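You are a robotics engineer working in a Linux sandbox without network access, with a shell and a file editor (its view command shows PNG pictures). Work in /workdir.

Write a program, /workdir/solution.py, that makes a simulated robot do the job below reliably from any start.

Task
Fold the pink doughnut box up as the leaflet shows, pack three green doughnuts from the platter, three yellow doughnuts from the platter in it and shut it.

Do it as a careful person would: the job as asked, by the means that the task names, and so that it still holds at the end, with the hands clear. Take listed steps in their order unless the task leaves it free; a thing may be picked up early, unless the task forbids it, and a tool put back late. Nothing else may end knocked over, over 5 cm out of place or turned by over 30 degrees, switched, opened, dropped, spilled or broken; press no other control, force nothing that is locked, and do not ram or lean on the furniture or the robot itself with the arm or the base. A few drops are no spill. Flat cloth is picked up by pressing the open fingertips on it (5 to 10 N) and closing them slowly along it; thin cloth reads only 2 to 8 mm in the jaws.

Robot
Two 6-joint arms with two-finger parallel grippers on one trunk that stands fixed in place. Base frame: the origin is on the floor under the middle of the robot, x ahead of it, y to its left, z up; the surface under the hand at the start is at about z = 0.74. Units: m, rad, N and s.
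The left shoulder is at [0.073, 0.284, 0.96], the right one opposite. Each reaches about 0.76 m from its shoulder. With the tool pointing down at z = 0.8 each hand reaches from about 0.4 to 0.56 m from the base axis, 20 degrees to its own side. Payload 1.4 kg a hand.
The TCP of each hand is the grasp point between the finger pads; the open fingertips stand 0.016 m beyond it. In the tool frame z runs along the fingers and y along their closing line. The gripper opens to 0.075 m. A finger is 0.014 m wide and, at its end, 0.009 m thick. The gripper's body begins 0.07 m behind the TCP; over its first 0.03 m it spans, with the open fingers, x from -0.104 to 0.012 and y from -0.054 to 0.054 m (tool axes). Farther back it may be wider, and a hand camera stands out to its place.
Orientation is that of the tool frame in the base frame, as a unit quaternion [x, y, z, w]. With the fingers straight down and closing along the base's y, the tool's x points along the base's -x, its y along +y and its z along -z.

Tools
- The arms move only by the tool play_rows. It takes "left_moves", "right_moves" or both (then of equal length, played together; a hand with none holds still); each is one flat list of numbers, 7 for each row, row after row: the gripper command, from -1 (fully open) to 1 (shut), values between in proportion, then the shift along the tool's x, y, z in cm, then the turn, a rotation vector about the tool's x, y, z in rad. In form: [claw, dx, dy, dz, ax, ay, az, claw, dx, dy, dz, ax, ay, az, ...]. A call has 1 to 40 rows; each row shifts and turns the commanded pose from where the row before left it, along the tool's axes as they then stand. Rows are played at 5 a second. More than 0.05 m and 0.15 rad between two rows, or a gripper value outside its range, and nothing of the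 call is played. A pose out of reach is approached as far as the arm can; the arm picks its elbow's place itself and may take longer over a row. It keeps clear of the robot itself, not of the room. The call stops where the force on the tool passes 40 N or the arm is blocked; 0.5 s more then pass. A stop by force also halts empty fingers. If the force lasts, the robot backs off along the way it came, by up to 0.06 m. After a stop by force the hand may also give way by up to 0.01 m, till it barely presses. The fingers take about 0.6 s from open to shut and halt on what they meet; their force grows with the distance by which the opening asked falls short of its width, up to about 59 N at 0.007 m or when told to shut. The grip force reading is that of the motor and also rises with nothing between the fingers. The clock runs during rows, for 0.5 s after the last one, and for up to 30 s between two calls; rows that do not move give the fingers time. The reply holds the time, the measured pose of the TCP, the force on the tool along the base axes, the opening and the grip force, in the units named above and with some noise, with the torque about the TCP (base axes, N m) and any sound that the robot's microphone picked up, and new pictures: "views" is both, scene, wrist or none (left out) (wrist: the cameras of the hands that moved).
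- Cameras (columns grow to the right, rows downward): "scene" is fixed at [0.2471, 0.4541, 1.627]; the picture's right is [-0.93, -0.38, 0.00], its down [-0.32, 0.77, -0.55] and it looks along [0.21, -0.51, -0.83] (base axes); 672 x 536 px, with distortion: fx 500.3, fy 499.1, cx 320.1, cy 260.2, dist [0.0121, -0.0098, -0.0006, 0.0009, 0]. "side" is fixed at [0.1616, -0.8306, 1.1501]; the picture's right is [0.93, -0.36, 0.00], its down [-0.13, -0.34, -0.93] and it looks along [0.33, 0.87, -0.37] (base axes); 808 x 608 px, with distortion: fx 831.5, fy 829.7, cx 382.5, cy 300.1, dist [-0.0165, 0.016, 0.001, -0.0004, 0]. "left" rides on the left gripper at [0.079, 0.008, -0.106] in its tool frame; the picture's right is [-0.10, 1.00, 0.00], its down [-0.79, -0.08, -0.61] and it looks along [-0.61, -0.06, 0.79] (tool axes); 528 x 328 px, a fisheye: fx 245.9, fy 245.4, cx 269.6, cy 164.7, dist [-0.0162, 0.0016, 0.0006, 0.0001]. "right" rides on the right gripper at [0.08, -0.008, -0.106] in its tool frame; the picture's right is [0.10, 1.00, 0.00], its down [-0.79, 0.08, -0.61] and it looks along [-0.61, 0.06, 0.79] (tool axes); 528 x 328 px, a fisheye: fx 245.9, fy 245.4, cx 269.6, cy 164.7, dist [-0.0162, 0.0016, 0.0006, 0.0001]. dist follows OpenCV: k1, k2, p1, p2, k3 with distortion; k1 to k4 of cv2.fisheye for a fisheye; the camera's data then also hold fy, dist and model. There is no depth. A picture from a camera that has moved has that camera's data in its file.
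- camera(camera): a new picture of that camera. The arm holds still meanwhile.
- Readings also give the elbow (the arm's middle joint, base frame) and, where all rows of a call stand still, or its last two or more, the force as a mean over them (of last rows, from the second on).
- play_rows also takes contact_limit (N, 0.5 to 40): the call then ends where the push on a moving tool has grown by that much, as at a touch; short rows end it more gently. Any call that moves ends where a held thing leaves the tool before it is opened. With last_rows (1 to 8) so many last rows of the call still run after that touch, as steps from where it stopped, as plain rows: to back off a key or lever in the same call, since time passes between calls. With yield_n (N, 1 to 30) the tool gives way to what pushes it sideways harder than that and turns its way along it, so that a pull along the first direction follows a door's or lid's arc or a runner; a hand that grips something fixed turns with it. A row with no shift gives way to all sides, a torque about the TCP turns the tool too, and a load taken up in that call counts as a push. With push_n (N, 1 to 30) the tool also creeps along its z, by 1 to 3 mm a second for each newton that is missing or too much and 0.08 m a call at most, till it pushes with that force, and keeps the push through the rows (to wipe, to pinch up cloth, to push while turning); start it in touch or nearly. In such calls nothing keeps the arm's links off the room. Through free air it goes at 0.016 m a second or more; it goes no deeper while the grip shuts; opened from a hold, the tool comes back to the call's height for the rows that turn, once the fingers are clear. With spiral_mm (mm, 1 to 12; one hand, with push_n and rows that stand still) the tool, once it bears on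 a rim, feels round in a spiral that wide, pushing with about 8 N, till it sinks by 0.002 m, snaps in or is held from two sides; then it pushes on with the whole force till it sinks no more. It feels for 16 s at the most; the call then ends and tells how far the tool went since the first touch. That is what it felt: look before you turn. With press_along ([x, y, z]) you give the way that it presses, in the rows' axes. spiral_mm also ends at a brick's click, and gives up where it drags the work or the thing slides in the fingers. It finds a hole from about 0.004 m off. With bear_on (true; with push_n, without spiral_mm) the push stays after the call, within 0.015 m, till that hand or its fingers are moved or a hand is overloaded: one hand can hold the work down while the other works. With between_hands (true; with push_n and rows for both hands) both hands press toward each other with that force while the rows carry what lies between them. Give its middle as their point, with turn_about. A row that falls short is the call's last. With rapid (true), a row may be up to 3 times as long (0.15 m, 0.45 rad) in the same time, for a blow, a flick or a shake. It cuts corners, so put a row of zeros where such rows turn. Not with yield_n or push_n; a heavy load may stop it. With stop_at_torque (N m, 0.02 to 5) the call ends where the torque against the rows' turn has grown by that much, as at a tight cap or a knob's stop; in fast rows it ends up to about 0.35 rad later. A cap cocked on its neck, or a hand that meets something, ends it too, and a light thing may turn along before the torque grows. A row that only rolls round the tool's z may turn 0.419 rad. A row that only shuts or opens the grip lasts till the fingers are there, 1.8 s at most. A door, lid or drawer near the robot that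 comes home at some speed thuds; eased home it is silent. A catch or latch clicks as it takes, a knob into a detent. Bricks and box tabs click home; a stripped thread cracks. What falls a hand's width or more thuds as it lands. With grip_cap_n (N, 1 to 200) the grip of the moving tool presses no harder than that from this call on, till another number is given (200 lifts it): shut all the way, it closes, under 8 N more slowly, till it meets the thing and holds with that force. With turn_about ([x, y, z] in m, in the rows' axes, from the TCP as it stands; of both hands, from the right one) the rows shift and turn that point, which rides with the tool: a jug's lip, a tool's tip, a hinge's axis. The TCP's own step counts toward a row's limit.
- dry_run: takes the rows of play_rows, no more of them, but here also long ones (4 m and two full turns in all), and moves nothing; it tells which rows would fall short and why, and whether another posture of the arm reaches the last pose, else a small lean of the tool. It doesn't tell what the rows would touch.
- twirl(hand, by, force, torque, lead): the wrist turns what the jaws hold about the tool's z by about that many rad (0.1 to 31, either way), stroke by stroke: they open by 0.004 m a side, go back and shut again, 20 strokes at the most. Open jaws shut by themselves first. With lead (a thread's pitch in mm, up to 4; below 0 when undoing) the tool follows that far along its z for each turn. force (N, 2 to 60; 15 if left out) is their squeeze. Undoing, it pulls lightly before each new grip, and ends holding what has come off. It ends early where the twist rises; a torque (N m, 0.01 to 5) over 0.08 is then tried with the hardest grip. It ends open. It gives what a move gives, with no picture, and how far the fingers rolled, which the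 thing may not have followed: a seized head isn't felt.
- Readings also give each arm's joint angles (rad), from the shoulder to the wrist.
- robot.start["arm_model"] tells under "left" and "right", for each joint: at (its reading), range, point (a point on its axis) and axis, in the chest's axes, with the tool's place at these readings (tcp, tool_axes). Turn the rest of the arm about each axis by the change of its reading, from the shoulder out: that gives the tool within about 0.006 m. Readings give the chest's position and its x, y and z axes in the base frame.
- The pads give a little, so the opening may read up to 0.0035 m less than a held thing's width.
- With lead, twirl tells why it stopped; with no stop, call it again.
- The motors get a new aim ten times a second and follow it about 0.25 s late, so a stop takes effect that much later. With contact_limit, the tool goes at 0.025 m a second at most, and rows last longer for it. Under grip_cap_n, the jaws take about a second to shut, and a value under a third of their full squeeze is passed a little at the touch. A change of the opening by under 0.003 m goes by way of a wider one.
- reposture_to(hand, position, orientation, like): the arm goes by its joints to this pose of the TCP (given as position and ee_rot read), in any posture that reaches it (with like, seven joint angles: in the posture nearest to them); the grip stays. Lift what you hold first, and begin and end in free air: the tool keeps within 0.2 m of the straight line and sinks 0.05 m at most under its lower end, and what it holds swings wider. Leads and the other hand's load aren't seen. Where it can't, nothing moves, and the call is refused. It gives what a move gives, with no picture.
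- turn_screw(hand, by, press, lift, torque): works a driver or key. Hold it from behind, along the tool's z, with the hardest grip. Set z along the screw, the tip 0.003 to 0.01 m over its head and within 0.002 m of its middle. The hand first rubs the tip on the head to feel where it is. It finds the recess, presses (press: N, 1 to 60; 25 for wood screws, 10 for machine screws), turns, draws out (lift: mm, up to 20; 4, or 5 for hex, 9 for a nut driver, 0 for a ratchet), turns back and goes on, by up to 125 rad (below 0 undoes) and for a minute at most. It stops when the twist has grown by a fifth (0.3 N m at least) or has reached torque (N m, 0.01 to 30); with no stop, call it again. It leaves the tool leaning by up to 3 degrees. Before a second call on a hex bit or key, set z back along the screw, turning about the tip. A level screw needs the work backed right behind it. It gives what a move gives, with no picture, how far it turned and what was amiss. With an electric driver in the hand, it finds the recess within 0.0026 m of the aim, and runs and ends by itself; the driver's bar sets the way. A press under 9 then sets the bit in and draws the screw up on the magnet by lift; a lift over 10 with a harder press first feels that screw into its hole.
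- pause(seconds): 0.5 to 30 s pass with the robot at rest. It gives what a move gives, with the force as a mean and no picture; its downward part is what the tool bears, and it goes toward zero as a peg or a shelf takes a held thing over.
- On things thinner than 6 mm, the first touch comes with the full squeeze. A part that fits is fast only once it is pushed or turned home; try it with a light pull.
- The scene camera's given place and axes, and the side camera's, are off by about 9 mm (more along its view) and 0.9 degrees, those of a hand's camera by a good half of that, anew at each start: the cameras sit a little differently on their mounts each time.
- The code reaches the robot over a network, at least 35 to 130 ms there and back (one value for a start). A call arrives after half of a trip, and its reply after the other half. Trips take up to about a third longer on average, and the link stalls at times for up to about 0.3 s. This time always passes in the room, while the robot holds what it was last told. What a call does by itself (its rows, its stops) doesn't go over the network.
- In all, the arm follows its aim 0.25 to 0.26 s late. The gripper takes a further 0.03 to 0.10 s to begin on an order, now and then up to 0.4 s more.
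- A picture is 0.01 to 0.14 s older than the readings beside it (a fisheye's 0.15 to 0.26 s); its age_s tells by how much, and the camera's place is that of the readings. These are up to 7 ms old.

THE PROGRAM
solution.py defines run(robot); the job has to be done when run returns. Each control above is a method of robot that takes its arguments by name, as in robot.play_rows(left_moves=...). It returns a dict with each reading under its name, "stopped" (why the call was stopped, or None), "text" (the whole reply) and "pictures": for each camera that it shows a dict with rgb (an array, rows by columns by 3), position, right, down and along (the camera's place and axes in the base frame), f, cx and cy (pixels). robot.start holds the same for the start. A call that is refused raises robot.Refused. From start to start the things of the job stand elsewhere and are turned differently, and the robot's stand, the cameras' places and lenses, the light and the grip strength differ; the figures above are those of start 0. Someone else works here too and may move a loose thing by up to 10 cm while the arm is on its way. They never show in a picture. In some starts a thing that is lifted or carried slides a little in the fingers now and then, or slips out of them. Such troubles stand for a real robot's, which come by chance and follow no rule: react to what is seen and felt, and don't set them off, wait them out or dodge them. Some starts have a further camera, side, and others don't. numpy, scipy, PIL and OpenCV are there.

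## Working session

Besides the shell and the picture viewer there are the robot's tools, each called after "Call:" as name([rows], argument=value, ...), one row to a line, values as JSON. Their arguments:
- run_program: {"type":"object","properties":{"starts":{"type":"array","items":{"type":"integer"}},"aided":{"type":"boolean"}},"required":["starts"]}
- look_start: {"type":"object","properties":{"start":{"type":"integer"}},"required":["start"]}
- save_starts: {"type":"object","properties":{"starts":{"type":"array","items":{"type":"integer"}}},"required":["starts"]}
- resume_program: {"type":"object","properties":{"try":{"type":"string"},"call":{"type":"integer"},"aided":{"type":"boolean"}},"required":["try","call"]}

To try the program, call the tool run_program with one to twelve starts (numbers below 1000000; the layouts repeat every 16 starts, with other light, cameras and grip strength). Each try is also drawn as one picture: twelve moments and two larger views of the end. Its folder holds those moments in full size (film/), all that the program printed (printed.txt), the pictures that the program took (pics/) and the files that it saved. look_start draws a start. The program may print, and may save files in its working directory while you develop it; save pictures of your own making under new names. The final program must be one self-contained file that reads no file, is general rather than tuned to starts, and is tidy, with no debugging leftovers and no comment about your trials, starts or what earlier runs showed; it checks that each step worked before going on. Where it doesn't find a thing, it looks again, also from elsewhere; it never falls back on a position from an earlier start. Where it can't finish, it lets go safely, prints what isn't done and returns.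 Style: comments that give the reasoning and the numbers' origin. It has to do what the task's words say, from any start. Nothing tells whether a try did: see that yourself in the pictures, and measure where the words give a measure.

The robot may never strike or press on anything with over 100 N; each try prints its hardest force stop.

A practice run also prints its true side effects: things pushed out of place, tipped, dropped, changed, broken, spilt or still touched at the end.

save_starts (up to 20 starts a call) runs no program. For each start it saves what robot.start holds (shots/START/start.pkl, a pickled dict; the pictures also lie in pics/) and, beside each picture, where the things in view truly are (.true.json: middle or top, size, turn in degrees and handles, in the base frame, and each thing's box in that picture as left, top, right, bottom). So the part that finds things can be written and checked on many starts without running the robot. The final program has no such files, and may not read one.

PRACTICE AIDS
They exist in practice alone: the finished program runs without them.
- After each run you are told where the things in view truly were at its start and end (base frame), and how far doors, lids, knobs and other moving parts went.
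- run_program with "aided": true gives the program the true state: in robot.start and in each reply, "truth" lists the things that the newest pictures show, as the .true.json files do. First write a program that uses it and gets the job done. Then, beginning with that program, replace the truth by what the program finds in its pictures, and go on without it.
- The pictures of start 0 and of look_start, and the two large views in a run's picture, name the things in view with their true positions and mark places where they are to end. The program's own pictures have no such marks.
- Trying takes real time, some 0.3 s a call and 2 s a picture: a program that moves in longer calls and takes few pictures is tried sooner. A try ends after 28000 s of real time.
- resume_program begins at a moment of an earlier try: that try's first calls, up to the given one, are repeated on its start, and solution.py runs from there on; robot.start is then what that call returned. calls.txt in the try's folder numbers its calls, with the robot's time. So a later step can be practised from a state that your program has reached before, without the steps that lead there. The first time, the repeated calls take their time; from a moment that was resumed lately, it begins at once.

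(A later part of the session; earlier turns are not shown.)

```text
start 319: the program ran to its end; ended at 1414 s after 417 calls; force stops 4, the hardest at 40 N; side effects: none; picture: runs/097_start319/film.png
truly, at the start (base frame, m): pink doughnut box middle [0.499, 0.125, 0.741], turned -4.0 degrees; green doughnut middle [0.407, -0.294, 0.755], turned 163.0 degrees; pink doughnut box inside top [0.5, 0.127, 0.743], turned -4.0 degrees; green doughnut middle [0.452, -0.144, 0.755], turned 88.0 degrees; green doughnut middle [0.504, -0.241, 0.755], turned 16.0 degrees; yellow doughnut middle [0.482, -0.316, 0.755], turned -125.0 degrees; yellow doughnut middle [0.43, -0.219, 0.755], turned -55.0 degrees; yellow doughnut middle [0.527, -0.166, 0.755], turned 158.0 degrees; platter middle [0.467, -0.23, 0.746], turned -17.0 degrees; pink doughnut box left front ear middle [0.359, 0.027, 0.741], turned to -0.0 degrees (shut 90.0, open 0.0); pink doughnut box left side middle [0.366, 0.135, 0.741], turned to 0.0 degrees (shut 90.0, open 0.0); pink doughnut box left back ear middle [0.374, 0.24, 0.741], turned to 0.0 degrees (shut 90.0, open 0.0); pink doughnut box front wall middle [0.492, 0.019, 0.741], turned to -0.0 degrees (shut 90.0, open 0.0); pink doughnut box wall top middle [0.49, -0.009, 0.741], turned to -0.0 degrees (shut 90.0, open 0.0); pink doughnut box inner wall middle [0.488, -0.036, 0.741], turned to -0.0 degrees (shut 90.0, open 0.0); purple t-shirt middle [0.475, -0.573, 0.77]
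truly, at the end (base frame, m): pink doughnut box middle [0.374, 0.201, 0.742], turned -2.0 degrees; green doughnut middle [0.407, -0.294, 0.755], turned 163.0 degrees; pink doughnut box inside top [0.374, 0.202, 0.743], turned -2.0 degrees; green doughnut middle [0.452, -0.144, 0.755], turned 88.0 degrees; green doughnut middle [0.504, -0.241, 0.755], turned 16.0 degrees; yellow doughnut middle [0.482, -0.316, 0.755], turned -125.0 degrees; yellow doughnut middle [0.43, -0.219, 0.755], turned -55.0 degrees; yellow doughnut middle [0.527, -0.166, 0.755], turned 158.0 degrees; pink doughnut box inner wall middle [0.37, 0.066, 0.781], turned to 48.0 degrees (shut 90.0, open 0.0); pink doughnut box wall top middle [0.37, 0.069, 0.754], turned to 30.4 degrees (shut 90.0, open 0.0); pink doughnut box front wall middle [0.371, 0.095, 0.747], turned to 12.4 degrees (shut 90.0, open 0.0); pink doughnut box right front ear middle [0.455, 0.115, 0.769], turned to 80.1 degrees (shut 90.0, open 0.0); pink doughnut box left front ear middle [0.289, 0.121, 0.769], turned to 82.3 degrees (shut 90.0, open 0.0); pink doughnut box right side middle [0.486, 0.197, 0.766], turned to 82.9 degrees (shut 90.0, open 0.0); pink doughnut box left side middle [0.263, 0.204, 0.766], turned to 84.9 degrees (shut 90.0, open 0.0); pink doughnut box left lid wing middle [0.257, 0.415, 0.742], turned to 0.0 degrees (shut 90.0, open 0.0)
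truly, parts that move: pink doughnut box left front ear turns from 90 (shut) to 0 (open) degrees: -0 at the start, -32.9 to 142.3 on the way, 82.3 at the end; pink doughnut box left side turns from 90 (shut) to 0 (open) degrees: 0 at the start, 0 to 149.2 on the way, 84.9 at the end; pink doughnut box left back ear turns from 90 (shut) to 0 (open) degrees: 0 at the start, -33.4 to 0.1 on the way, -15 at the end; pink doughnut box front wall turns from 90 (shut) to 0 (open) degrees: -0 at the start, -0.1 to 90.7 on the way, 12.4 at the end; pink doughnut box wall top turns from 90 (shut) to 0 (open) degrees: -0 at the start, -0 to 97.9 on the way, 30.4 at the end; pink doughnut box inner wall turns from 90 (shut) to 0 (open) degrees: -0 at the start, -0 to 121 on the way, 48 at the end; pink doughnut box left lid wing turns from 90 (shut) to 0 (open) degrees: 0 at the start, 0 to 0.1 on the way, 0 at the end; pink doughnut box lid turns from 90 (shut) to 0 (open) degrees: 0 at the start, -1.9 to 1.7 on the way, 0.1 at the end
FAILED 4 Failed("the front wall's tabs have not clicked home")

start 308: the program ran to its end; ended at 1241 s after 347 calls; force stops 1, the hardest at 40 N; side effects: none; picture: runs/097_start308/film.png
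truly, at the start (base frame, m): pink doughnut box middle [0.452, 0.09, 0.741], turned 17.0 degrees; green doughnut middle [0.57, -0.253, 0.755], turned -11.0 degrees; pink doughnut box inside top [0.451, 0.092, 0.743], turned 17.0 degrees; green doughnut middle [0.429, -0.187, 0.755], turned 65.0 degrees; green doughnut middle [0.466, -0.291, 0.755], turned -82.0 degrees; yellow doughnut middle [0.499, -0.22, 0.755], turned -153.0 degrees; yellow doughnut middle [0.396, -0.258, 0.755], turned 136.0 degrees; yellow doughnut middle [0.537, -0.324, 0.755], turned 60.0 degrees; pink doughnut box left side middle [0.324, 0.052, 0.741], turned to 0.0 degrees (shut 90.0, open 0.0); pink doughnut box left front ear middle [0.355, -0.051, 0.741], turned to -0.0 degrees (shut 90.0, open 0.0); pink doughnut box left back ear middle [0.294, 0.153, 0.741], turned to 0.0 degrees (shut 90.0, open 0.0); pink doughnut box front wall middle [0.482, -0.012, 0.741], turned to -0.0 degrees (shut 90.0, open 0.0); pink doughnut box wall top middle [0.49, -0.038, 0.741], turned to -0.0 degrees (shut 90.0, open 0.0); pink doughnut box back wall middle [0.421, 0.192, 0.741], turned to -0.0 degrees (shut 90.0, open 0.0); pink doughnut box inner wall middle [0.498, -0.065, 0.741], turned to -0.0 degrees (shut 90.0, open 0.0); platter middle [0.483, -0.255, 0.746], turned -115.0 degrees
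truly, at the end (base frame, m): pink doughnut box middle [0.353, 0.063, 0.741], turned -3.0 degrees; green doughnut middle [0.418, 0.09, 0.754], turned 92.0 degrees; pink doughnut box inside top [0.353, 0.065, 0.743], turned -3.0 degrees; green doughnut middle [0.284, 0.098, 0.754], turned 140.0 degrees; green doughnut middle [0.416, 0.03, 0.754], turned 93.0 degrees; yellow doughnut middle [0.29, 0.036, 0.754], turned 104.0 degrees; yellow doughnut middle [0.35, 0.1, 0.754], turned -77.0 degrees; yellow doughnut middle [0.354, 0.033, 0.754], turned 166.0 degrees; platter middle [0.486, -0.256, 0.746], turned -115.0 degrees; purple t-shirt middle [0.425, -0.573, 0.77]; washing basket middle [0.42, -0.565, 0.762], turned -90.0 degrees; pink doughnut box wall top middle [0.348, -0.015, 0.791], turned to 83.6 degrees (shut 90.0, open 0.0); pink doughnut box left front ear middle [0.269, -0.011, 0.766], turned to 89.6 degrees (shut 90.0, open 0.0); pink doughnut box left back ear middle [0.275, 0.146, 0.766], turned to 90.0 degrees (shut 90.0, open 0.0); pink doughnut box front wall middle [0.348, -0.018, 0.766], turned to 89.4 degrees (shut 90.0, open 0.0); pink doughnut box inner wall middle [0.349, -0.011, 0.767], turned to 95.5 degrees (shut 90.0, open 0.0)
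truly, parts that move: pink doughnut box left side turns from 90 (shut) to 0 (open) degrees: 0 at the start, 0 to 148.5 on the way, 88.9 at the end; pink doughnut box left front ear turns from 90 (shut) to 0 (open) degrees: -0 at the start, -29.5 to 141 on the way, 89.6 at the end; pink doughnut box left back ear turns from 90 (shut) to 0 (open) degrees: 0 at the start, -30 to 144.1 on the way, 90 at the end; pink doughnut box front wall turns from 90 (shut) to 0 (open) degrees: -0 at the start, -0 to 91.5 on the way, 89.4 at the end; pink doughnut box wall top turns from 90 (shut) to 0 (open) degrees: -0 at the start, -0 to 98.1 on the way, 83.6 at the end; pink doughnut box back wall turns from 90 (shut) to 0 (open) degrees: -0 at the start, -1.6 to 90.5 on the way, 90.5 at the end; pink doughnut box inner wall turns from 90 (shut) to 0 (open) degrees: -0 at the start, -0 to 107.9 on the way, 95.5 at the end; pink doughnut box left lid wing turns from 90 (shut) to 0 (open) degrees: 0 at the start, 0 to 143.9 on the way, 87.9 at the end
ALL DONE

start 317: the program ran to its end; ended at 1146 s after 319 calls; force stops 0; side effects: none; picture: runs/097_start317/film.png
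truly, at the start (base frame, m): pink doughnut box middle [0.398, 0.18, 0.741], turned 34.0 degrees; green doughnut middle [0.357, -0.176, 0.755], turned -53.0 degrees; pink doughnut box inside top [0.397, 0.182, 0.743], turned 34.0 degrees; green doughnut middle [0.274, -0.103, 0.755], turned 94.0 degrees; green doughnut middle [0.43, -0.093, 0.755], turned 18.0 degrees; yellow doughnut middle [0.352, -0.098, 0.755], turned -124.0 degrees; yellow doughnut middle [0.435, -0.171, 0.755], turned 89.0 degrees; yellow doughnut middle [0.279, -0.181, 0.755], turned 165.0 degrees; pink doughnut box left side middle [0.287, 0.106, 0.741], turned to 0.0 degrees (shut 90.0, open 0.0); pink doughnut box left front ear middle [0.347, 0.017, 0.741], turned to -0.0 degrees (shut 90.0, open 0.0); pink doughnut box front wall middle [0.457, 0.092, 0.741], turned to -0.0 degrees (shut 90.0, open 0.0); platter middle [0.355, -0.137, 0.746], turned -86.0 degrees; pink doughnut box wall top middle [0.473, 0.069, 0.741], turned to -0.0 degrees (shut 90.0, open 0.0); pink doughnut box left back ear middle [0.228, 0.194, 0.741], turned to 0.0 degrees (shut 90.0, open 0.0); pink doughnut box inner wall middle [0.488, 0.046, 0.741], turned to -0.0 degrees (shut 90.0, open 0.0); pink doughnut box back wall middle [0.338, 0.268, 0.741], turned to -0.0 degrees (shut 90.0, open 0.0)
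truly, at the end (base frame, m): pink doughnut box middle [0.352, 0.075, 0.741], turned -1.0 degrees; green doughnut middle [0.414, 0.105, 0.754], turned -87.0 degrees; pink doughnut box inside top [0.352, 0.077, 0.743], turned -1.0 degrees; green doughnut middle [0.287, 0.107, 0.754], turned -130.0 degrees; green doughnut middle [0.419, 0.043, 0.754], turned -89.0 degrees; yellow doughnut middle [0.287, 0.039, 0.754], turned 13.0 degrees; yellow doughnut middle [0.347, 0.109, 0.754], turned -79.0 degrees; yellow doughnut middle [0.352, 0.049, 0.754], turned 164.0 degrees; purple t-shirt middle [0.375, -0.523, 0.77]; washing basket middle [0.37, -0.515, 0.762], turned -90.0 degrees; platter middle [0.355, -0.137, 0.746], turned -86.0 degrees; pink doughnut box left back ear middle [0.272, 0.155, 0.766], turned to 90.0 degrees (shut 90.0, open 0.0); pink doughnut box wall top middle [0.351, -0.004, 0.791], turned to 82.7 degrees (shut 90.0, open 0.0); pink doughnut box back wall middle [0.354, 0.156, 0.766], turned to 90.5 degrees (shut 90.0, open 0.0); pink doughnut box left front ear middle [0.271, -0.002, 0.766], turned to 89.6 degrees (shut 90.0, open 0.0); pink doughnut box front wall middle [0.351, -0.007, 0.766], turned to 89.5 degrees (shut 90.0, open 0.0)
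truly, parts that move: pink doughnut box left side turns from 90 (shut) to 0 (open) degrees: 0 at the start, 0 to 149.2 on the way, 88.8 at the end; pink doughnut box left front ear turns from 90 (shut) to 0 (open) degrees: -0 at the start, -32.8 to 144.6 on the way, 89.6 at the end; pink doughnut box front wall turns from 90 (shut) to 0 (open) degrees: -0 at the start, -0 to 90.7 on the way, 89.5 at the end; pink doughnut box wall top turns from 90 (shut) to 0 (open) degrees: -0 at the start, -0 to 97.8 on the way, 82.7 at the end; pink doughnut box left back ear turns from 90 (shut) to 0 (open) degrees: 0 at the start, -33.3 to 145.3 on the way, 90 at the end; pink doughnut box inner wall turns from 90 (shut) to 0 (open) degrees: -0 at the start, -0 to 109.8 on the way, 96.4 at the end; pink doughnut box back wall turns from 90 (shut) to 0 (open) degrees: -0 at the start, -1.5 to 90.5 on the way, 90.5 at the end; pink doughnut box lid turns from 90 (shut) to 0 (open) degrees: -0 at the start, -1 to 92 on the way, 92 at the end
ALL DONE

start 313: the program ran to its end; ended at 1160 s after 347 calls; force stops 4, the hardest at 40 N; side effects: none; picture: runs/097_start313/film.png
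truly, at the start (base frame, m): pink doughnut box middle [0.399, 0.183, 0.741], turned 3.0 degrees; green doughnut middle [0.341, -0.255, 0.755], turned -73.0 degrees; pink doughnut box inside top [0.399, 0.184, 0.743], turned 3.0 degrees; green doughnut middle [0.288, -0.158, 0.755], turned 74.0 degrees; green doughnut middle [0.437, -0.201, 0.755], turned -2.0 degrees; yellow doughnut middle [0.266, -0.233, 0.755], turned 145.0 degrees; yellow doughnut middle [0.416, -0.276, 0.755], turned 69.0 degrees; yellow doughnut middle [0.363, -0.18, 0.755], turned -144.0 degrees; platter middle [0.352, -0.217, 0.746], turned -106.0 degrees; pink doughnut box left front ear middle [0.27, 0.069, 0.741], turned to -0.0 degrees (shut 90.0, open 0.0); pink doughnut box left side middle [0.265, 0.176, 0.741], turned to 0.0 degrees (shut 90.0, open 0.0); pink doughnut box wall top middle [0.405, 0.049, 0.741], turned to -0.0 degrees (shut 90.0, open 0.0); pink doughnut box front wall middle [0.404, 0.076, 0.741], turned to -0.0 degrees (shut 90.0, open 0.0); pink doughnut box inner wall middle [0.406, 0.021, 0.741], turned to -0.0 degrees (shut 90.0, open 0.0); pink doughnut box left back ear middle [0.26, 0.282, 0.741], turned to 0.0 degrees (shut 90.0, open 0.0); pink doughnut box back wall middle [0.394, 0.289, 0.741], turned to -0.0 degrees (shut 90.0, open 0.0)
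truly, at the end (base frame, m): pink doughnut box middle [0.379, 0.223, 0.742], turned -1.0 degrees; green doughnut middle [0.341, -0.255, 0.755], turned -73.0 degrees; pink doughnut box inside top [0.379, 0.225, 0.744], turned -1.0 degrees; green doughnut middle [0.288, -0.158, 0.755], turned 74.0 degrees; green doughnut middle [0.437, -0.201, 0.755], turned -2.0 degrees; yellow doughnut middle [0.266, -0.233, 0.755], turned 145.0 degrees; yellow doughnut middle [0.416, -0.276, 0.755], turned 69.0 degrees; yellow doughnut middle [0.363, -0.18, 0.755], turned -144.0 degrees; pink doughnut box left front ear middle [0.288, 0.145, 0.774], turned to 86.8 degrees (shut 90.0, open 0.0); pink doughnut box inner wall middle [0.377, 0.115, 0.757], turned to 109.3 degrees (shut 90.0, open 0.0); pink doughnut box wall top middle [0.376, 0.092, 0.754], turned to 60.6 degrees (shut 90.0, open 0.0); pink doughnut box front wall middle [0.377, 0.117, 0.746], turned to 10.3 degrees (shut 90.0, open 0.0); pink doughnut box right front ear middle [0.468, 0.139, 0.776], turned to 82.3 degrees (shut 90.0, open 0.0); pink doughnut box left lid wing middle [0.259, 0.436, 0.742], turned to 0.3 degrees (shut 90.0, open 0.0); pink doughnut box left side middle [0.262, 0.225, 0.766], turned to 71.9 degrees (shut 90.0, open 0.0); pink doughnut box left back ear middle [0.258, 0.33, 0.764], turned to -13.8 degrees (shut 90.0, open 0.0)
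truly, parts that move: pink doughnut box left front ear turns from 90 (shut) to 0 (open) degrees: -0 at the start, -30.5 to 143.7 on the way, 86.8 at the end; pink doughnut box left side turns from 90 (shut) to 0 (open) degrees: 0 at the start, 0 to 148.7 on the way, 71.9 at the end; pink doughnut box wall top turns from 90 (shut) to 0 (open) degrees: -0 at the start, -0 to 97.3 on the way, 60.6 at the end; pink doughnut box front wall turns from 90 (shut) to 0 (open) degrees: -0 at the start, -0.1 to 90.8 on the way, 10.3 at the end; pink doughnut box inner wall turns from 90 (shut) to 0 (open) degrees: -0 at the start, -0 to 125.9 on the way, 109.3 at the end; pink doughnut box left back ear turns from 90 (shut) to 0 (open) degrees: 0 at the start, -31.1 to 0.2 on the way, -13.8 at the end; pink doughnut box back wall turns from 90 (shut) to 0 (open) degrees: -0 at the start, -1.7 to 2 on the way, -0.7 at the end; pink doughnut box left lid wing turns from 90 (shut) to 0 (open) degrees: 0 at the start, 0 to 0.4 on the way, 0.3 at the end
FAILED 4 Failed('the box could not be made out')

start 309: the program ran to its end; ended at 1308 s after 369 calls; force stops 0; side effects: none; picture: runs/097_start309/film.png
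truly, at the start (base frame, m): pink doughnut box middle [0.394, 0.25, 0.741], turned -16.0 degrees; green doughnut middle [0.322, -0.103, 0.755], turned -179.0 degrees; pink doughnut box inside top [0.395, 0.252, 0.743], turned -16.0 degrees; green doughnut middle [0.429, -0.077, 0.755], turned -32.0 degrees; green doughnut middle [0.347, -0.21, 0.755], turned -108.0 degrees; yellow doughnut middle [0.388, -0.143, 0.755], turned 110.0 degrees; yellow doughnut middle [0.281, -0.169, 0.755], turned -37.0 degrees; yellow doughnut middle [0.363, -0.036, 0.755], turned 39.0 degrees; platter middle [0.355, -0.123, 0.746], turned 148.0 degrees; pink doughnut box left front ear middle [0.236, 0.184, 0.741], turned to -0.0 degrees (shut 90.0, open 0.0); pink doughnut box inner wall middle [0.349, 0.095, 0.741], turned to -0.0 degrees (shut 90.0, open 0.0); pink doughnut box wall top middle [0.357, 0.121, 0.741], turned to -0.0 degrees (shut 90.0, open 0.0); pink doughnut box front wall middle [0.365, 0.148, 0.741], turned to -0.0 degrees (shut 90.0, open 0.0); pink doughnut box left side middle [0.266, 0.287, 0.741], turned to 0.0 degrees (shut 90.0, open 0.0); pink doughnut box right front ear middle [0.493, 0.11, 0.741], turned to -0.0 degrees (shut 90.0, open 0.0); pink doughnut box right side middle [0.523, 0.213, 0.741], turned to 0.0 degrees (shut 90.0, open 0.0)
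truly, at the end (base frame, m): pink doughnut box middle [0.35, 0.124, 0.741], turned -1.0 degrees; green doughnut middle [0.411, 0.155, 0.754], turned -106.0 degrees; pink doughnut box inside top [0.35, 0.126, 0.743], turned -1.0 degrees; green doughnut middle [0.282, 0.164, 0.754], turned 151.0 degrees; green doughnut middle [0.411, 0.099, 0.754], turned -78.0 degrees; yellow doughnut middle [0.281, 0.093, 0.754], turned 145.0 degrees; yellow doughnut middle [0.346, 0.166, 0.754], turned 171.0 degrees; yellow doughnut middle [0.351, 0.1, 0.754], turned 173.0 degrees; purple t-shirt middle [0.375, -0.523, 0.77]; washing basket middle [0.37, -0.515, 0.762], turned -90.0 degrees; platter middle [0.355, -0.123, 0.746], turned 148.0 degrees; pink doughnut box left back ear middle [0.269, 0.204, 0.766], turned to 89.6 degrees (shut 90.0, open 0.0); pink doughnut box back wall middle [0.351, 0.206, 0.766], turned to 90.0 degrees (shut 90.0, open 0.0); pink doughnut box right back ear middle [0.433, 0.201, 0.766], turned to 89.6 degrees (shut 90.0, open 0.0); pink doughnut box lid middle [0.35, 0.129, 0.787], turned to 92.3 degrees (shut 90.0, open 0.0); pink doughnut box left lid wing middle [0.245, 0.128, 0.768], turned to 87.9 degrees (shut 90.0, open 0.0)
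truly, parts that move: pink doughnut box left front ear turns from 90 (shut) to 0 (open) degrees: -0 at the start, -31.1 to 143.9 on the way, 89.6 at the end; pink doughnut box inner wall turns from 90 (shut) to 0 (open) degrees: -0 at the start, -0 to 109.4 on the way, 98 at the end; pink doughnut box wall top turns from 90 (shut) to 0 (open) degrees: -0 at the start, -0 to 97.4 on the way, 81.1 at the end; pink doughnut box front wall turns from 90 (shut) to 0 (open) degrees: -0 at the start, -0 to 90.7 on the way, 89.5 at the end; pink doughnut box left side turns from 90 (shut) to 0 (open) degrees: 0 at the start, 0 to 148.9 on the way, 89.3 at the end; pink doughnut box right front ear turns from 90 (shut) to 0 (open) degrees: -0 at the start, -43.2 to 139.1 on the way, 89.6 at the end; pink doughnut box right side turns from 90 (shut) to 0 (open) degrees: 0 at the start, 0 to 151.8 on the way, 90 at the end; pink doughnut box left back ear turns from 90 (shut) to 0 (open) degrees: 0 at the start, -31.6 to 144.8 on the way, 89.6 at the end
ALL DONE

start 314: the program ran to its end; ended at 1175 s after 319 calls; force stops 1, the hardest at 40 N; side effects: none; picture: runs/097_start314/film.png
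truly, at the start (base frame, m): pink doughnut box middle [0.44, 0.125, 0.741], turned 3.0 degrees; green doughnut middle [0.447, -0.273, 0.755], turned -73.0 degrees; pink doughnut box inside top [0.44, 0.127, 0.743], turned 3.0 degrees; green doughnut middle [0.393, -0.176, 0.755], turned 74.0 degrees; green doughnut middle [0.543, -0.218, 0.755], turned -2.0 degrees; yellow doughnut middle [0.372, -0.252, 0.755], turned 145.0 degrees; yellow doughnut middle [0.468, -0.197, 0.755], turned -144.0 degrees; yellow doughnut middle [0.522, -0.294, 0.755], turned 69.0 degrees; pink doughnut box left side middle [0.307, 0.118, 0.741], turned to 0.0 degrees (shut 90.0, open 0.0); pink doughnut box left front ear middle [0.313, 0.01, 0.741], turned to -0.0 degrees (shut 90.0, open 0.0); pink doughnut box left back ear middle [0.301, 0.223, 0.741], turned to 0.0 degrees (shut 90.0, open 0.0); pink doughnut box front wall middle [0.447, 0.019, 0.741], turned to -0.0 degrees (shut 90.0, open 0.0); pink doughnut box wall top middle [0.448, -0.009, 0.741], turned to -0.0 degrees (shut 90.0, open 0.0); pink doughnut box inner wall middle [0.45, -0.036, 0.741], turned to -0.0 degrees (shut 90.0, open 0.0); purple t-shirt middle [0.425, -0.573, 0.77]; washing basket middle [0.42, -0.565, 0.762], turned -90.0 degrees
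truly, at the end (base frame, m): pink doughnut box middle [0.351, 0.062, 0.741], turned -2.0 degrees; green doughnut middle [0.415, 0.094, 0.754], turned 83.0 degrees; pink doughnut box inside top [0.351, 0.064, 0.743], turned -2.0 degrees; green doughnut middle [0.281, 0.095, 0.754], turned 132.0 degrees; green doughnut middle [0.412, 0.033, 0.754], turned 88.0 degrees; yellow doughnut middle [0.283, 0.032, 0.754], turned 11.0 degrees; yellow doughnut middle [0.354, 0.09, 0.754], turned 109.0 degrees; yellow doughnut middle [0.354, 0.028, 0.754], turned 72.0 degrees; platter middle [0.458, -0.235, 0.746], turned -106.0 degrees; purple t-shirt middle [0.425, -0.573, 0.77]; washing basket middle [0.42, -0.565, 0.762], turned -90.0 degrees; pink doughnut box wall top middle [0.348, -0.016, 0.791], turned to 82.1 degrees (shut 90.0, open 0.0); pink doughnut box left front ear middle [0.268, -0.013, 0.766], turned to 89.6 degrees (shut 90.0, open 0.0); pink doughnut box front wall middle [0.348, -0.019, 0.766], turned to 89.5 degrees (shut 90.0, open 0.0); pink doughnut box inner wall middle [0.348, -0.012, 0.767], turned to 97.0 degrees (shut 90.0, open 0.0); pink doughnut box left back ear middle [0.272, 0.144, 0.766], turned to 90.0 degrees (shut 90.0, open 0.0)
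truly, parts that move: pink doughnut box left side turns from 90 (shut) to 0 (open) degrees: 0 at the start, 0 to 148.7 on the way, 88.8 at the end; pink doughnut box left front ear turns from 90 (shut) to 0 (open) degrees: -0 at the start, -30.2 to 143.7 on the way, 89.6 at the end; pink doughnut box left back ear turns from 90 (shut) to 0 (open) degrees: 0 at the start, -30.8 to 145.6 on the way, 90 at the end; pink doughnut box front wall turns from 90 (shut) to 0 (open) degrees: -0 at the start, -0 to 90.7 on the way, 89.5 at the end; pink doughnut box wall top turns from 90 (shut) to 0 (open) degrees: -0 at the start, -0 to 97.9 on the way, 82.1 at the end; pink doughnut box inner wall turns from 90 (shut) to 0 (open) degrees: -0 at the start, -0 to 108.8 on the way, 97 at the end; pink doughnut box left lid wing turns from 90 (shut) to 0 (open) degrees: 0 at the start, 0 to 144 on the way, 87.8 at the end; pink doughnut box lid turns from 90 (shut) to 0 (open) degrees: 0 at the start, -0.5 to 92 on the way, 92 at the end
ALL DONE

start 307: the program ran to its end; ended at 1138 s after 313 calls; force stops 2, the hardest at 40 N; side effects: none; picture: runs/097_start307/film.png
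truly, at the start (base frame, m): pink doughnut box middle [0.355, 0.124, 0.741], turned -8.0 degrees; green doughnut middle [0.46, -0.286, 0.755], turned -77.0 degrees; pink doughnut box inside top [0.356, 0.126, 0.743], turned -8.0 degrees; green doughnut middle [0.464, -0.13, 0.755], turned -1.0 degrees; green doughnut middle [0.384, -0.206, 0.755], turned -148.0 degrees; yellow doughnut middle [0.462, -0.208, 0.755], turned 141.0 degrees; yellow doughnut middle [0.382, -0.284, 0.755], turned -6.0 degrees; yellow doughnut middle [0.386, -0.128, 0.755], turned 70.0 degrees; pink doughnut box left front ear middle [0.209, 0.035, 0.741], turned to -0.0 degrees (shut 90.0, open 0.0); pink doughnut box left side middle [0.223, 0.141, 0.741], turned to 0.0 degrees (shut 90.0, open 0.0); pink doughnut box front wall middle [0.341, 0.018, 0.741], turned to -0.0 degrees (shut 90.0, open 0.0); pink doughnut box wall top middle [0.338, -0.009, 0.741], turned to -0.0 degrees (shut 90.0, open 0.0); pink doughnut box inner wall middle [0.334, -0.036, 0.741], turned to -0.0 degrees (shut 90.0, open 0.0); platter middle [0.423, -0.207, 0.746], turned 179.0 degrees; pink doughnut box left back ear middle [0.237, 0.246, 0.741], turned to 0.0 degrees (shut 90.0, open 0.0); pink doughnut box back wall middle [0.369, 0.229, 0.741], turned to -0.0 degrees (shut 90.0, open 0.0)
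truly, at the end (base frame, m): pink doughnut box middle [0.351, 0.082, 0.741], turned 2.0 degrees; green doughnut middle [0.412, 0.118, 0.754], turned 75.0 degrees; pink doughnut box inside top [0.351, 0.084, 0.743], turned 2.0 degrees; green doughnut middle [0.283, 0.116, 0.754], turned -137.0 degrees; green doughnut middle [0.415, 0.054, 0.754], turned -151.0 degrees; yellow doughnut middle [0.288, 0.05, 0.754], turned -176.0 degrees; yellow doughnut middle [0.348, 0.118, 0.754], turned 117.0 degrees; yellow doughnut middle [0.35, 0.053, 0.754], turned -6.0 degrees; platter middle [0.423, -0.207, 0.746], turned 179.0 degrees; purple t-shirt middle [0.325, -0.573, 0.77]; washing basket middle [0.32, -0.565, 0.762], turned -90.0 degrees; pink doughnut box wall top middle [0.354, 0.004, 0.791], turned to 80.8 degrees (shut 90.0, open 0.0); pink doughnut box left back ear middle [0.266, 0.158, 0.766], turned to 89.7 degrees (shut 90.0, open 0.0); pink doughnut box left front ear middle [0.274, 0.001, 0.766], turned to 89.6 degrees (shut 90.0, open 0.0); pink doughnut box front wall middle [0.354, 0.0, 0.766], turned to 89.5 degrees (shut 90.0, open 0.0); pink doughnut box back wall middle [0.348, 0.164, 0.766], turned to 90.2 degrees (shut 90.0, open 0.0)
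truly, parts that move: pink doughnut box left front ear turns from 90 (shut) to 0 (open) degrees: -0 at the start, -34.8 to 142.4 on the way, 89.6 at the end; pink doughnut box left side turns from 90 (shut) to 0 (open) degrees: 0 at the start, 0 to 149.7 on the way, 88.9 at the end; pink doughnut box front wall turns from 90 (shut) to 0 (open) degrees: -0 at the start, -0 to 91 on the way, 89.5 at the end; pink doughnut box wall top turns from 90 (shut) to 0 (open) degrees: -0 at the start, -0 to 97.2 on the way, 80.8 at the end; pink doughnut box inner wall turns from 90 (shut) to 0 (open) degrees: -0 at the start, -0 to 111 on the way, 98.2 at the end; pink doughnut box left back ear turns from 90 (shut) to 0 (open) degrees: 0 at the start, -35.3 to 145.1 on the way, 89.7 at the end; pink doughnut box back wall turns from 90 (shut) to 0 (open) degrees: -0 at the start, -1.6 to 90.5 on the way, 90.2 at the end; pink doughnut box left lid wing turns from 90 (shut) to 0 (open) degrees: 0 at the start, 0 to 143.6 on the way, 87.8 at the end
ALL DONE

start 310: the program ran to its end; ended at 436 s after 152 calls; force stops 0; side effects: none; picture: runs/097_start310/film.png
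truly, at the start (base frame, m): pink doughnut box middle [0.41, 0.333, 0.741], turned 7.0 degrees; green doughnut middle [0.388, -0.13, 0.755], turned -53.0 degrees; pink doughnut box inside top [0.41, 0.335, 0.743], turned 7.0 degrees; green doughnut middle [0.305, -0.057, 0.755], turned 94.0 degrees; green doughnut middle [0.46, -0.046, 0.755], turned 18.0 degrees; yellow doughnut middle [0.383, -0.052, 0.755], turned -124.0 degrees; yellow doughnut middle [0.31, -0.135, 0.755], turned 165.0 degrees; yellow doughnut middle [0.466, -0.124, 0.755], turned 89.0 degrees; purple t-shirt middle [0.375, -0.473, 0.77]; washing basket middle [0.37, -0.465, 0.762], turned -90.0 degrees; pink doughnut box left front ear middle [0.291, 0.21, 0.741], turned to -0.0 degrees (shut 90.0, open 0.0); pink doughnut box wall top middle [0.427, 0.2, 0.741], turned to -0.0 degrees (shut 90.0, open 0.0); pink doughnut box inner wall middle [0.431, 0.173, 0.741], turned to -0.0 degrees (shut 90.0, open 0.0); pink doughnut box front wall middle [0.424, 0.228, 0.741], turned to -0.0 degrees (shut 90.0, open 0.0); pink doughnut box left side middle [0.278, 0.316, 0.741], turned to 0.0 degrees (shut 90.0, open 0.0); pink doughnut box left back ear middle [0.265, 0.421, 0.741], turned to 0.0 degrees (shut 90.0, open 0.0)
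truly, at the end (base frame, m): pink doughnut box middle [0.365, 0.28, 0.742], turned -3.0 degrees; green doughnut middle [0.388, -0.13, 0.755], turned -53.0 degrees; pink doughnut box inside top [0.365, 0.282, 0.743], turned -3.0 degrees; green doughnut middle [0.305, -0.057, 0.755], turned 94.0 degrees; green doughnut middle [0.46, -0.046, 0.755], turned 18.0 degrees; yellow doughnut middle [0.383, -0.052, 0.755], turned -124.0 degrees; yellow doughnut middle [0.31, -0.135, 0.755], turned 165.0 degrees; yellow doughnut middle [0.466, -0.124, 0.755], turned 89.0 degrees; pink doughnut box right side middle [0.497, 0.273, 0.748], turned to 16.1 degrees (shut 90.0, open 0.0); pink doughnut box right front ear middle [0.491, 0.165, 0.748], turned to 0.3 degrees (shut 90.0, open 0.0); pink doughnut box right back ear middle [0.503, 0.378, 0.748], turned to 0.2 degrees (shut 90.0, open 0.0); box leaflet middle [0.71, 0.221, 0.873], turned -96.0 degrees; pink doughnut box front wall middle [0.358, 0.174, 0.742], turned to 0.3 degrees (shut 90.0, open 0.0); pink doughnut box back wall middle [0.371, 0.387, 0.742], turned to -0.1 degrees (shut 90.0, open 0.0); pink doughnut box wall top middle [0.357, 0.146, 0.742], turned to -0.0 degrees (shut 90.0, open 0.0); purple t-shirt middle [0.375, -0.473, 0.77]
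truly, parts that move: pink doughnut box left front ear turns from 90 (shut) to 0 (open) degrees: -0 at the start, -26.7 to -0 on the way, -12 at the end; pink doughnut box wall top turns from 90 (shut) to 0 (open) degrees: -0 at the start, -0 to -0 on the way, -0 at the end; pink doughnut box inner wall turns from 90 (shut) to 0 (open) degrees: -0 at the start, -0 to -0 on the way, -0 at the end; pink doughnut box front wall turns from 90 (shut) to 0 (open) degrees: -0 at the start, -0 to 0.4 on the way, 0.3 at the end; pink doughnut box left side turns from 90 (shut) to 0 (open) degrees: 0 at the start, 0 to 147.2 on the way, 86.1 at the end; pink doughnut box left back ear turns from 90 (shut) to 0 (open) degrees: 0 at the start, -27.1 to 0.2 on the way, -12.3 at the end; pink doughnut box back wall turns from 90 (shut) to 0 (open) degrees: -0 at the start, -0.3 to 0.1 on the way, -0.1 at the end; pink doughnut box left lid wing turns from 90 (shut) to 0 (open) degrees: 0 at the start, 0 to 0.2 on the way, 0.2 at the end
FAILED 2 Failed('the box could not be moved to where it is worked on')

start 316: the program ran to its end; ended at 1150 s after 323 calls; force stops 0; side effects: none; picture: runs/097_start316/film.png
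truly, at the start (base frame, m): pink doughnut box middle [0.399, 0.234, 0.741], turned -7.0 degrees; green doughnut middle [0.421, -0.054, 0.755], turned 114.0 degrees; pink doughnut box inside top [0.399, 0.236, 0.743], turned -7.0 degrees; green doughnut middle [0.448, -0.207, 0.755], turned -170.0 degrees; green doughnut middle [0.511, -0.117, 0.755], turned 43.0 degrees; yellow doughnut middle [0.525, -0.193, 0.755], turned -99.0 degrees; yellow doughnut middle [0.435, -0.13, 0.755], turned -28.0 degrees; yellow doughnut middle [0.498, -0.04, 0.755], turned -175.0 degrees; purple t-shirt middle [0.375, -0.473, 0.77]; pink doughnut box front wall middle [0.386, 0.129, 0.741], turned to -0.0 degrees (shut 90.0, open 0.0); washing basket middle [0.37, -0.465, 0.762], turned -90.0 degrees; pink doughnut box wall top middle [0.383, 0.101, 0.741], turned to -0.0 degrees (shut 90.0, open 0.0); pink doughnut box inner wall middle [0.38, 0.074, 0.741], turned to -0.0 degrees (shut 90.0, open 0.0); pink doughnut box left front ear middle [0.254, 0.143, 0.741], turned to -0.0 degrees (shut 90.0, open 0.0); pink doughnut box left side middle [0.266, 0.25, 0.741], turned to 0.0 degrees (shut 90.0, open 0.0); pink doughnut box right front ear middle [0.519, 0.112, 0.741], turned to -0.0 degrees (shut 90.0, open 0.0)
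truly, at the end (base frame, m): pink doughnut box middle [0.339, 0.121, 0.741], turned -2.0 degrees; green doughnut middle [0.407, 0.155, 0.754], turned 29.0 degrees; pink doughnut box inside top [0.339, 0.123, 0.743], turned -2.0 degrees; green doughnut middle [0.279, 0.16, 0.754], turned 172.0 degrees; green doughnut middle [0.402, 0.098, 0.754], turned -155.0 degrees; yellow doughnut middle [0.276, 0.093, 0.754], turned 95.0 degrees; yellow doughnut middle [0.345, 0.169, 0.754], turned -134.0 degrees; yellow doughnut middle [0.346, 0.091, 0.754], turned -74.0 degrees; purple t-shirt middle [0.375, -0.473, 0.77]; washing basket middle [0.37, -0.465, 0.762], turned -90.0 degrees; pink doughnut box left back ear middle [0.26, 0.203, 0.766], turned to 89.5 degrees (shut 90.0, open 0.0); pink doughnut box back wall middle [0.342, 0.203, 0.766], turned to 89.1 degrees (shut 90.0, open 0.0); platter middle [0.473, -0.123, 0.746], turned 10.0 degrees; pink doughnut box lid middle [0.339, 0.127, 0.789], turned to 92.2 degrees (shut 90.0, open 0.0); pink doughnut box left lid wing middle [0.234, 0.128, 0.77], turned to 87.8 degrees (shut 90.0, open 0.0); pink doughnut box left side middle [0.23, 0.125, 0.766], turned to 89.5 degrees (shut 90.0, open 0.0)
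truly, parts that move: pink doughnut box front wall turns from 90 (shut) to 0 (open) degrees: -0 at the start, -0 to 90.8 on the way, 89.4 at the end; pink doughnut box wall top turns from 90 (shut) to 0 (open) degrees: -0 at the start, -0 to 97.7 on the way, 83.3 at the end; pink doughnut box inner wall turns from 90 (shut) to 0 (open) degrees: -0 at the start, -0 to 108.1 on the way, 95.8 at the end; pink doughnut box left front ear turns from 90 (shut) to 0 (open) degrees: -0 at the start, -30.6 to 144.1 on the way, 89.6 at the end; pink doughnut box left side turns from 90 (shut) to 0 (open) degrees: 0 at the start, 0 to 148.8 on the way, 89.5 at the end; pink doughnut box right front ear turns from 90 (shut) to 0 (open) degrees: -0 at the start, -41.6 to 134.9 on the way, 89.6 at the end; pink doughnut box left back ear turns from 90 (shut) to 0 (open) degrees: 0 at the start, -31.1 to 144.5 on the way, 89.5 at the end; pink doughnut box back wall turns from 90 (shut) to 0 (open) degrees: -0 at the start, -1.5 to 90.5 on the way, 89.1 at the end
ALL DONE
```

```bash
cd /workdir; ls; ls src dev | head -100; wc -l src/*; cat build.sh; cat exp/x.py
```

```text
__pycache__
build.sh
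dev
exp
pics
runs
shots
solution.py
src
start0
view
dev:
__pycache__
calp.pkl
cam.py
d1.py
dbg.py
e1.py
e2.py
e3.py
ev.py
evalpack.py
f2.txt
feas.py
feas2.py
final_v1.py
fing.py
fit0.py
fit1.py
fit2.py
fit3.py
har.py
lay.py
layouts.py
ld.py
lib.py
lk.py
m.py
mock.py
mock2.py
mock3.py
mont.py
n1.py
orth2.py
ortho.py
pin.py
r1.py
r2.py
rand.sh
src_old
src_v1
sub.py
sumlog.py
t1.py
t2.py
t3.py
t4.py
t5.py
t6.py
z.py

src:
a_geom.py
b_box.py
c_view.py
d_arm.py
e_room.py
f_rig.py
g_flap.py
h_tray.py
i_pack.py
j_job.py
z_run.py
  115 src/a_geom.py
  122 src/b_box.py
  282 src/c_view.py
  187 src/d_arm.py
   53 src/e_room.py
  253 src/f_rig.py
  249 src/g_flap.py
  340 src/h_tray.py
  164 src/i_pack.py
  184 src/j_job.py
   13 src/z_run.py
 1962 total
#!/bin/bash
# build.sh exp.py -> solution.py with debug layer ; build.sh -> final
cd /workdir
if [ -n "$1" ]; then cat src/[a-y]_*.py dev/dbg.py $1 > solution.py; else cat src/[a-z]_*.py > solution.py; fi
python3 -m py_compile solution.py
OVERRIDE=False;PEEK=set()
def run(robot):
    g=drive(robot)
```

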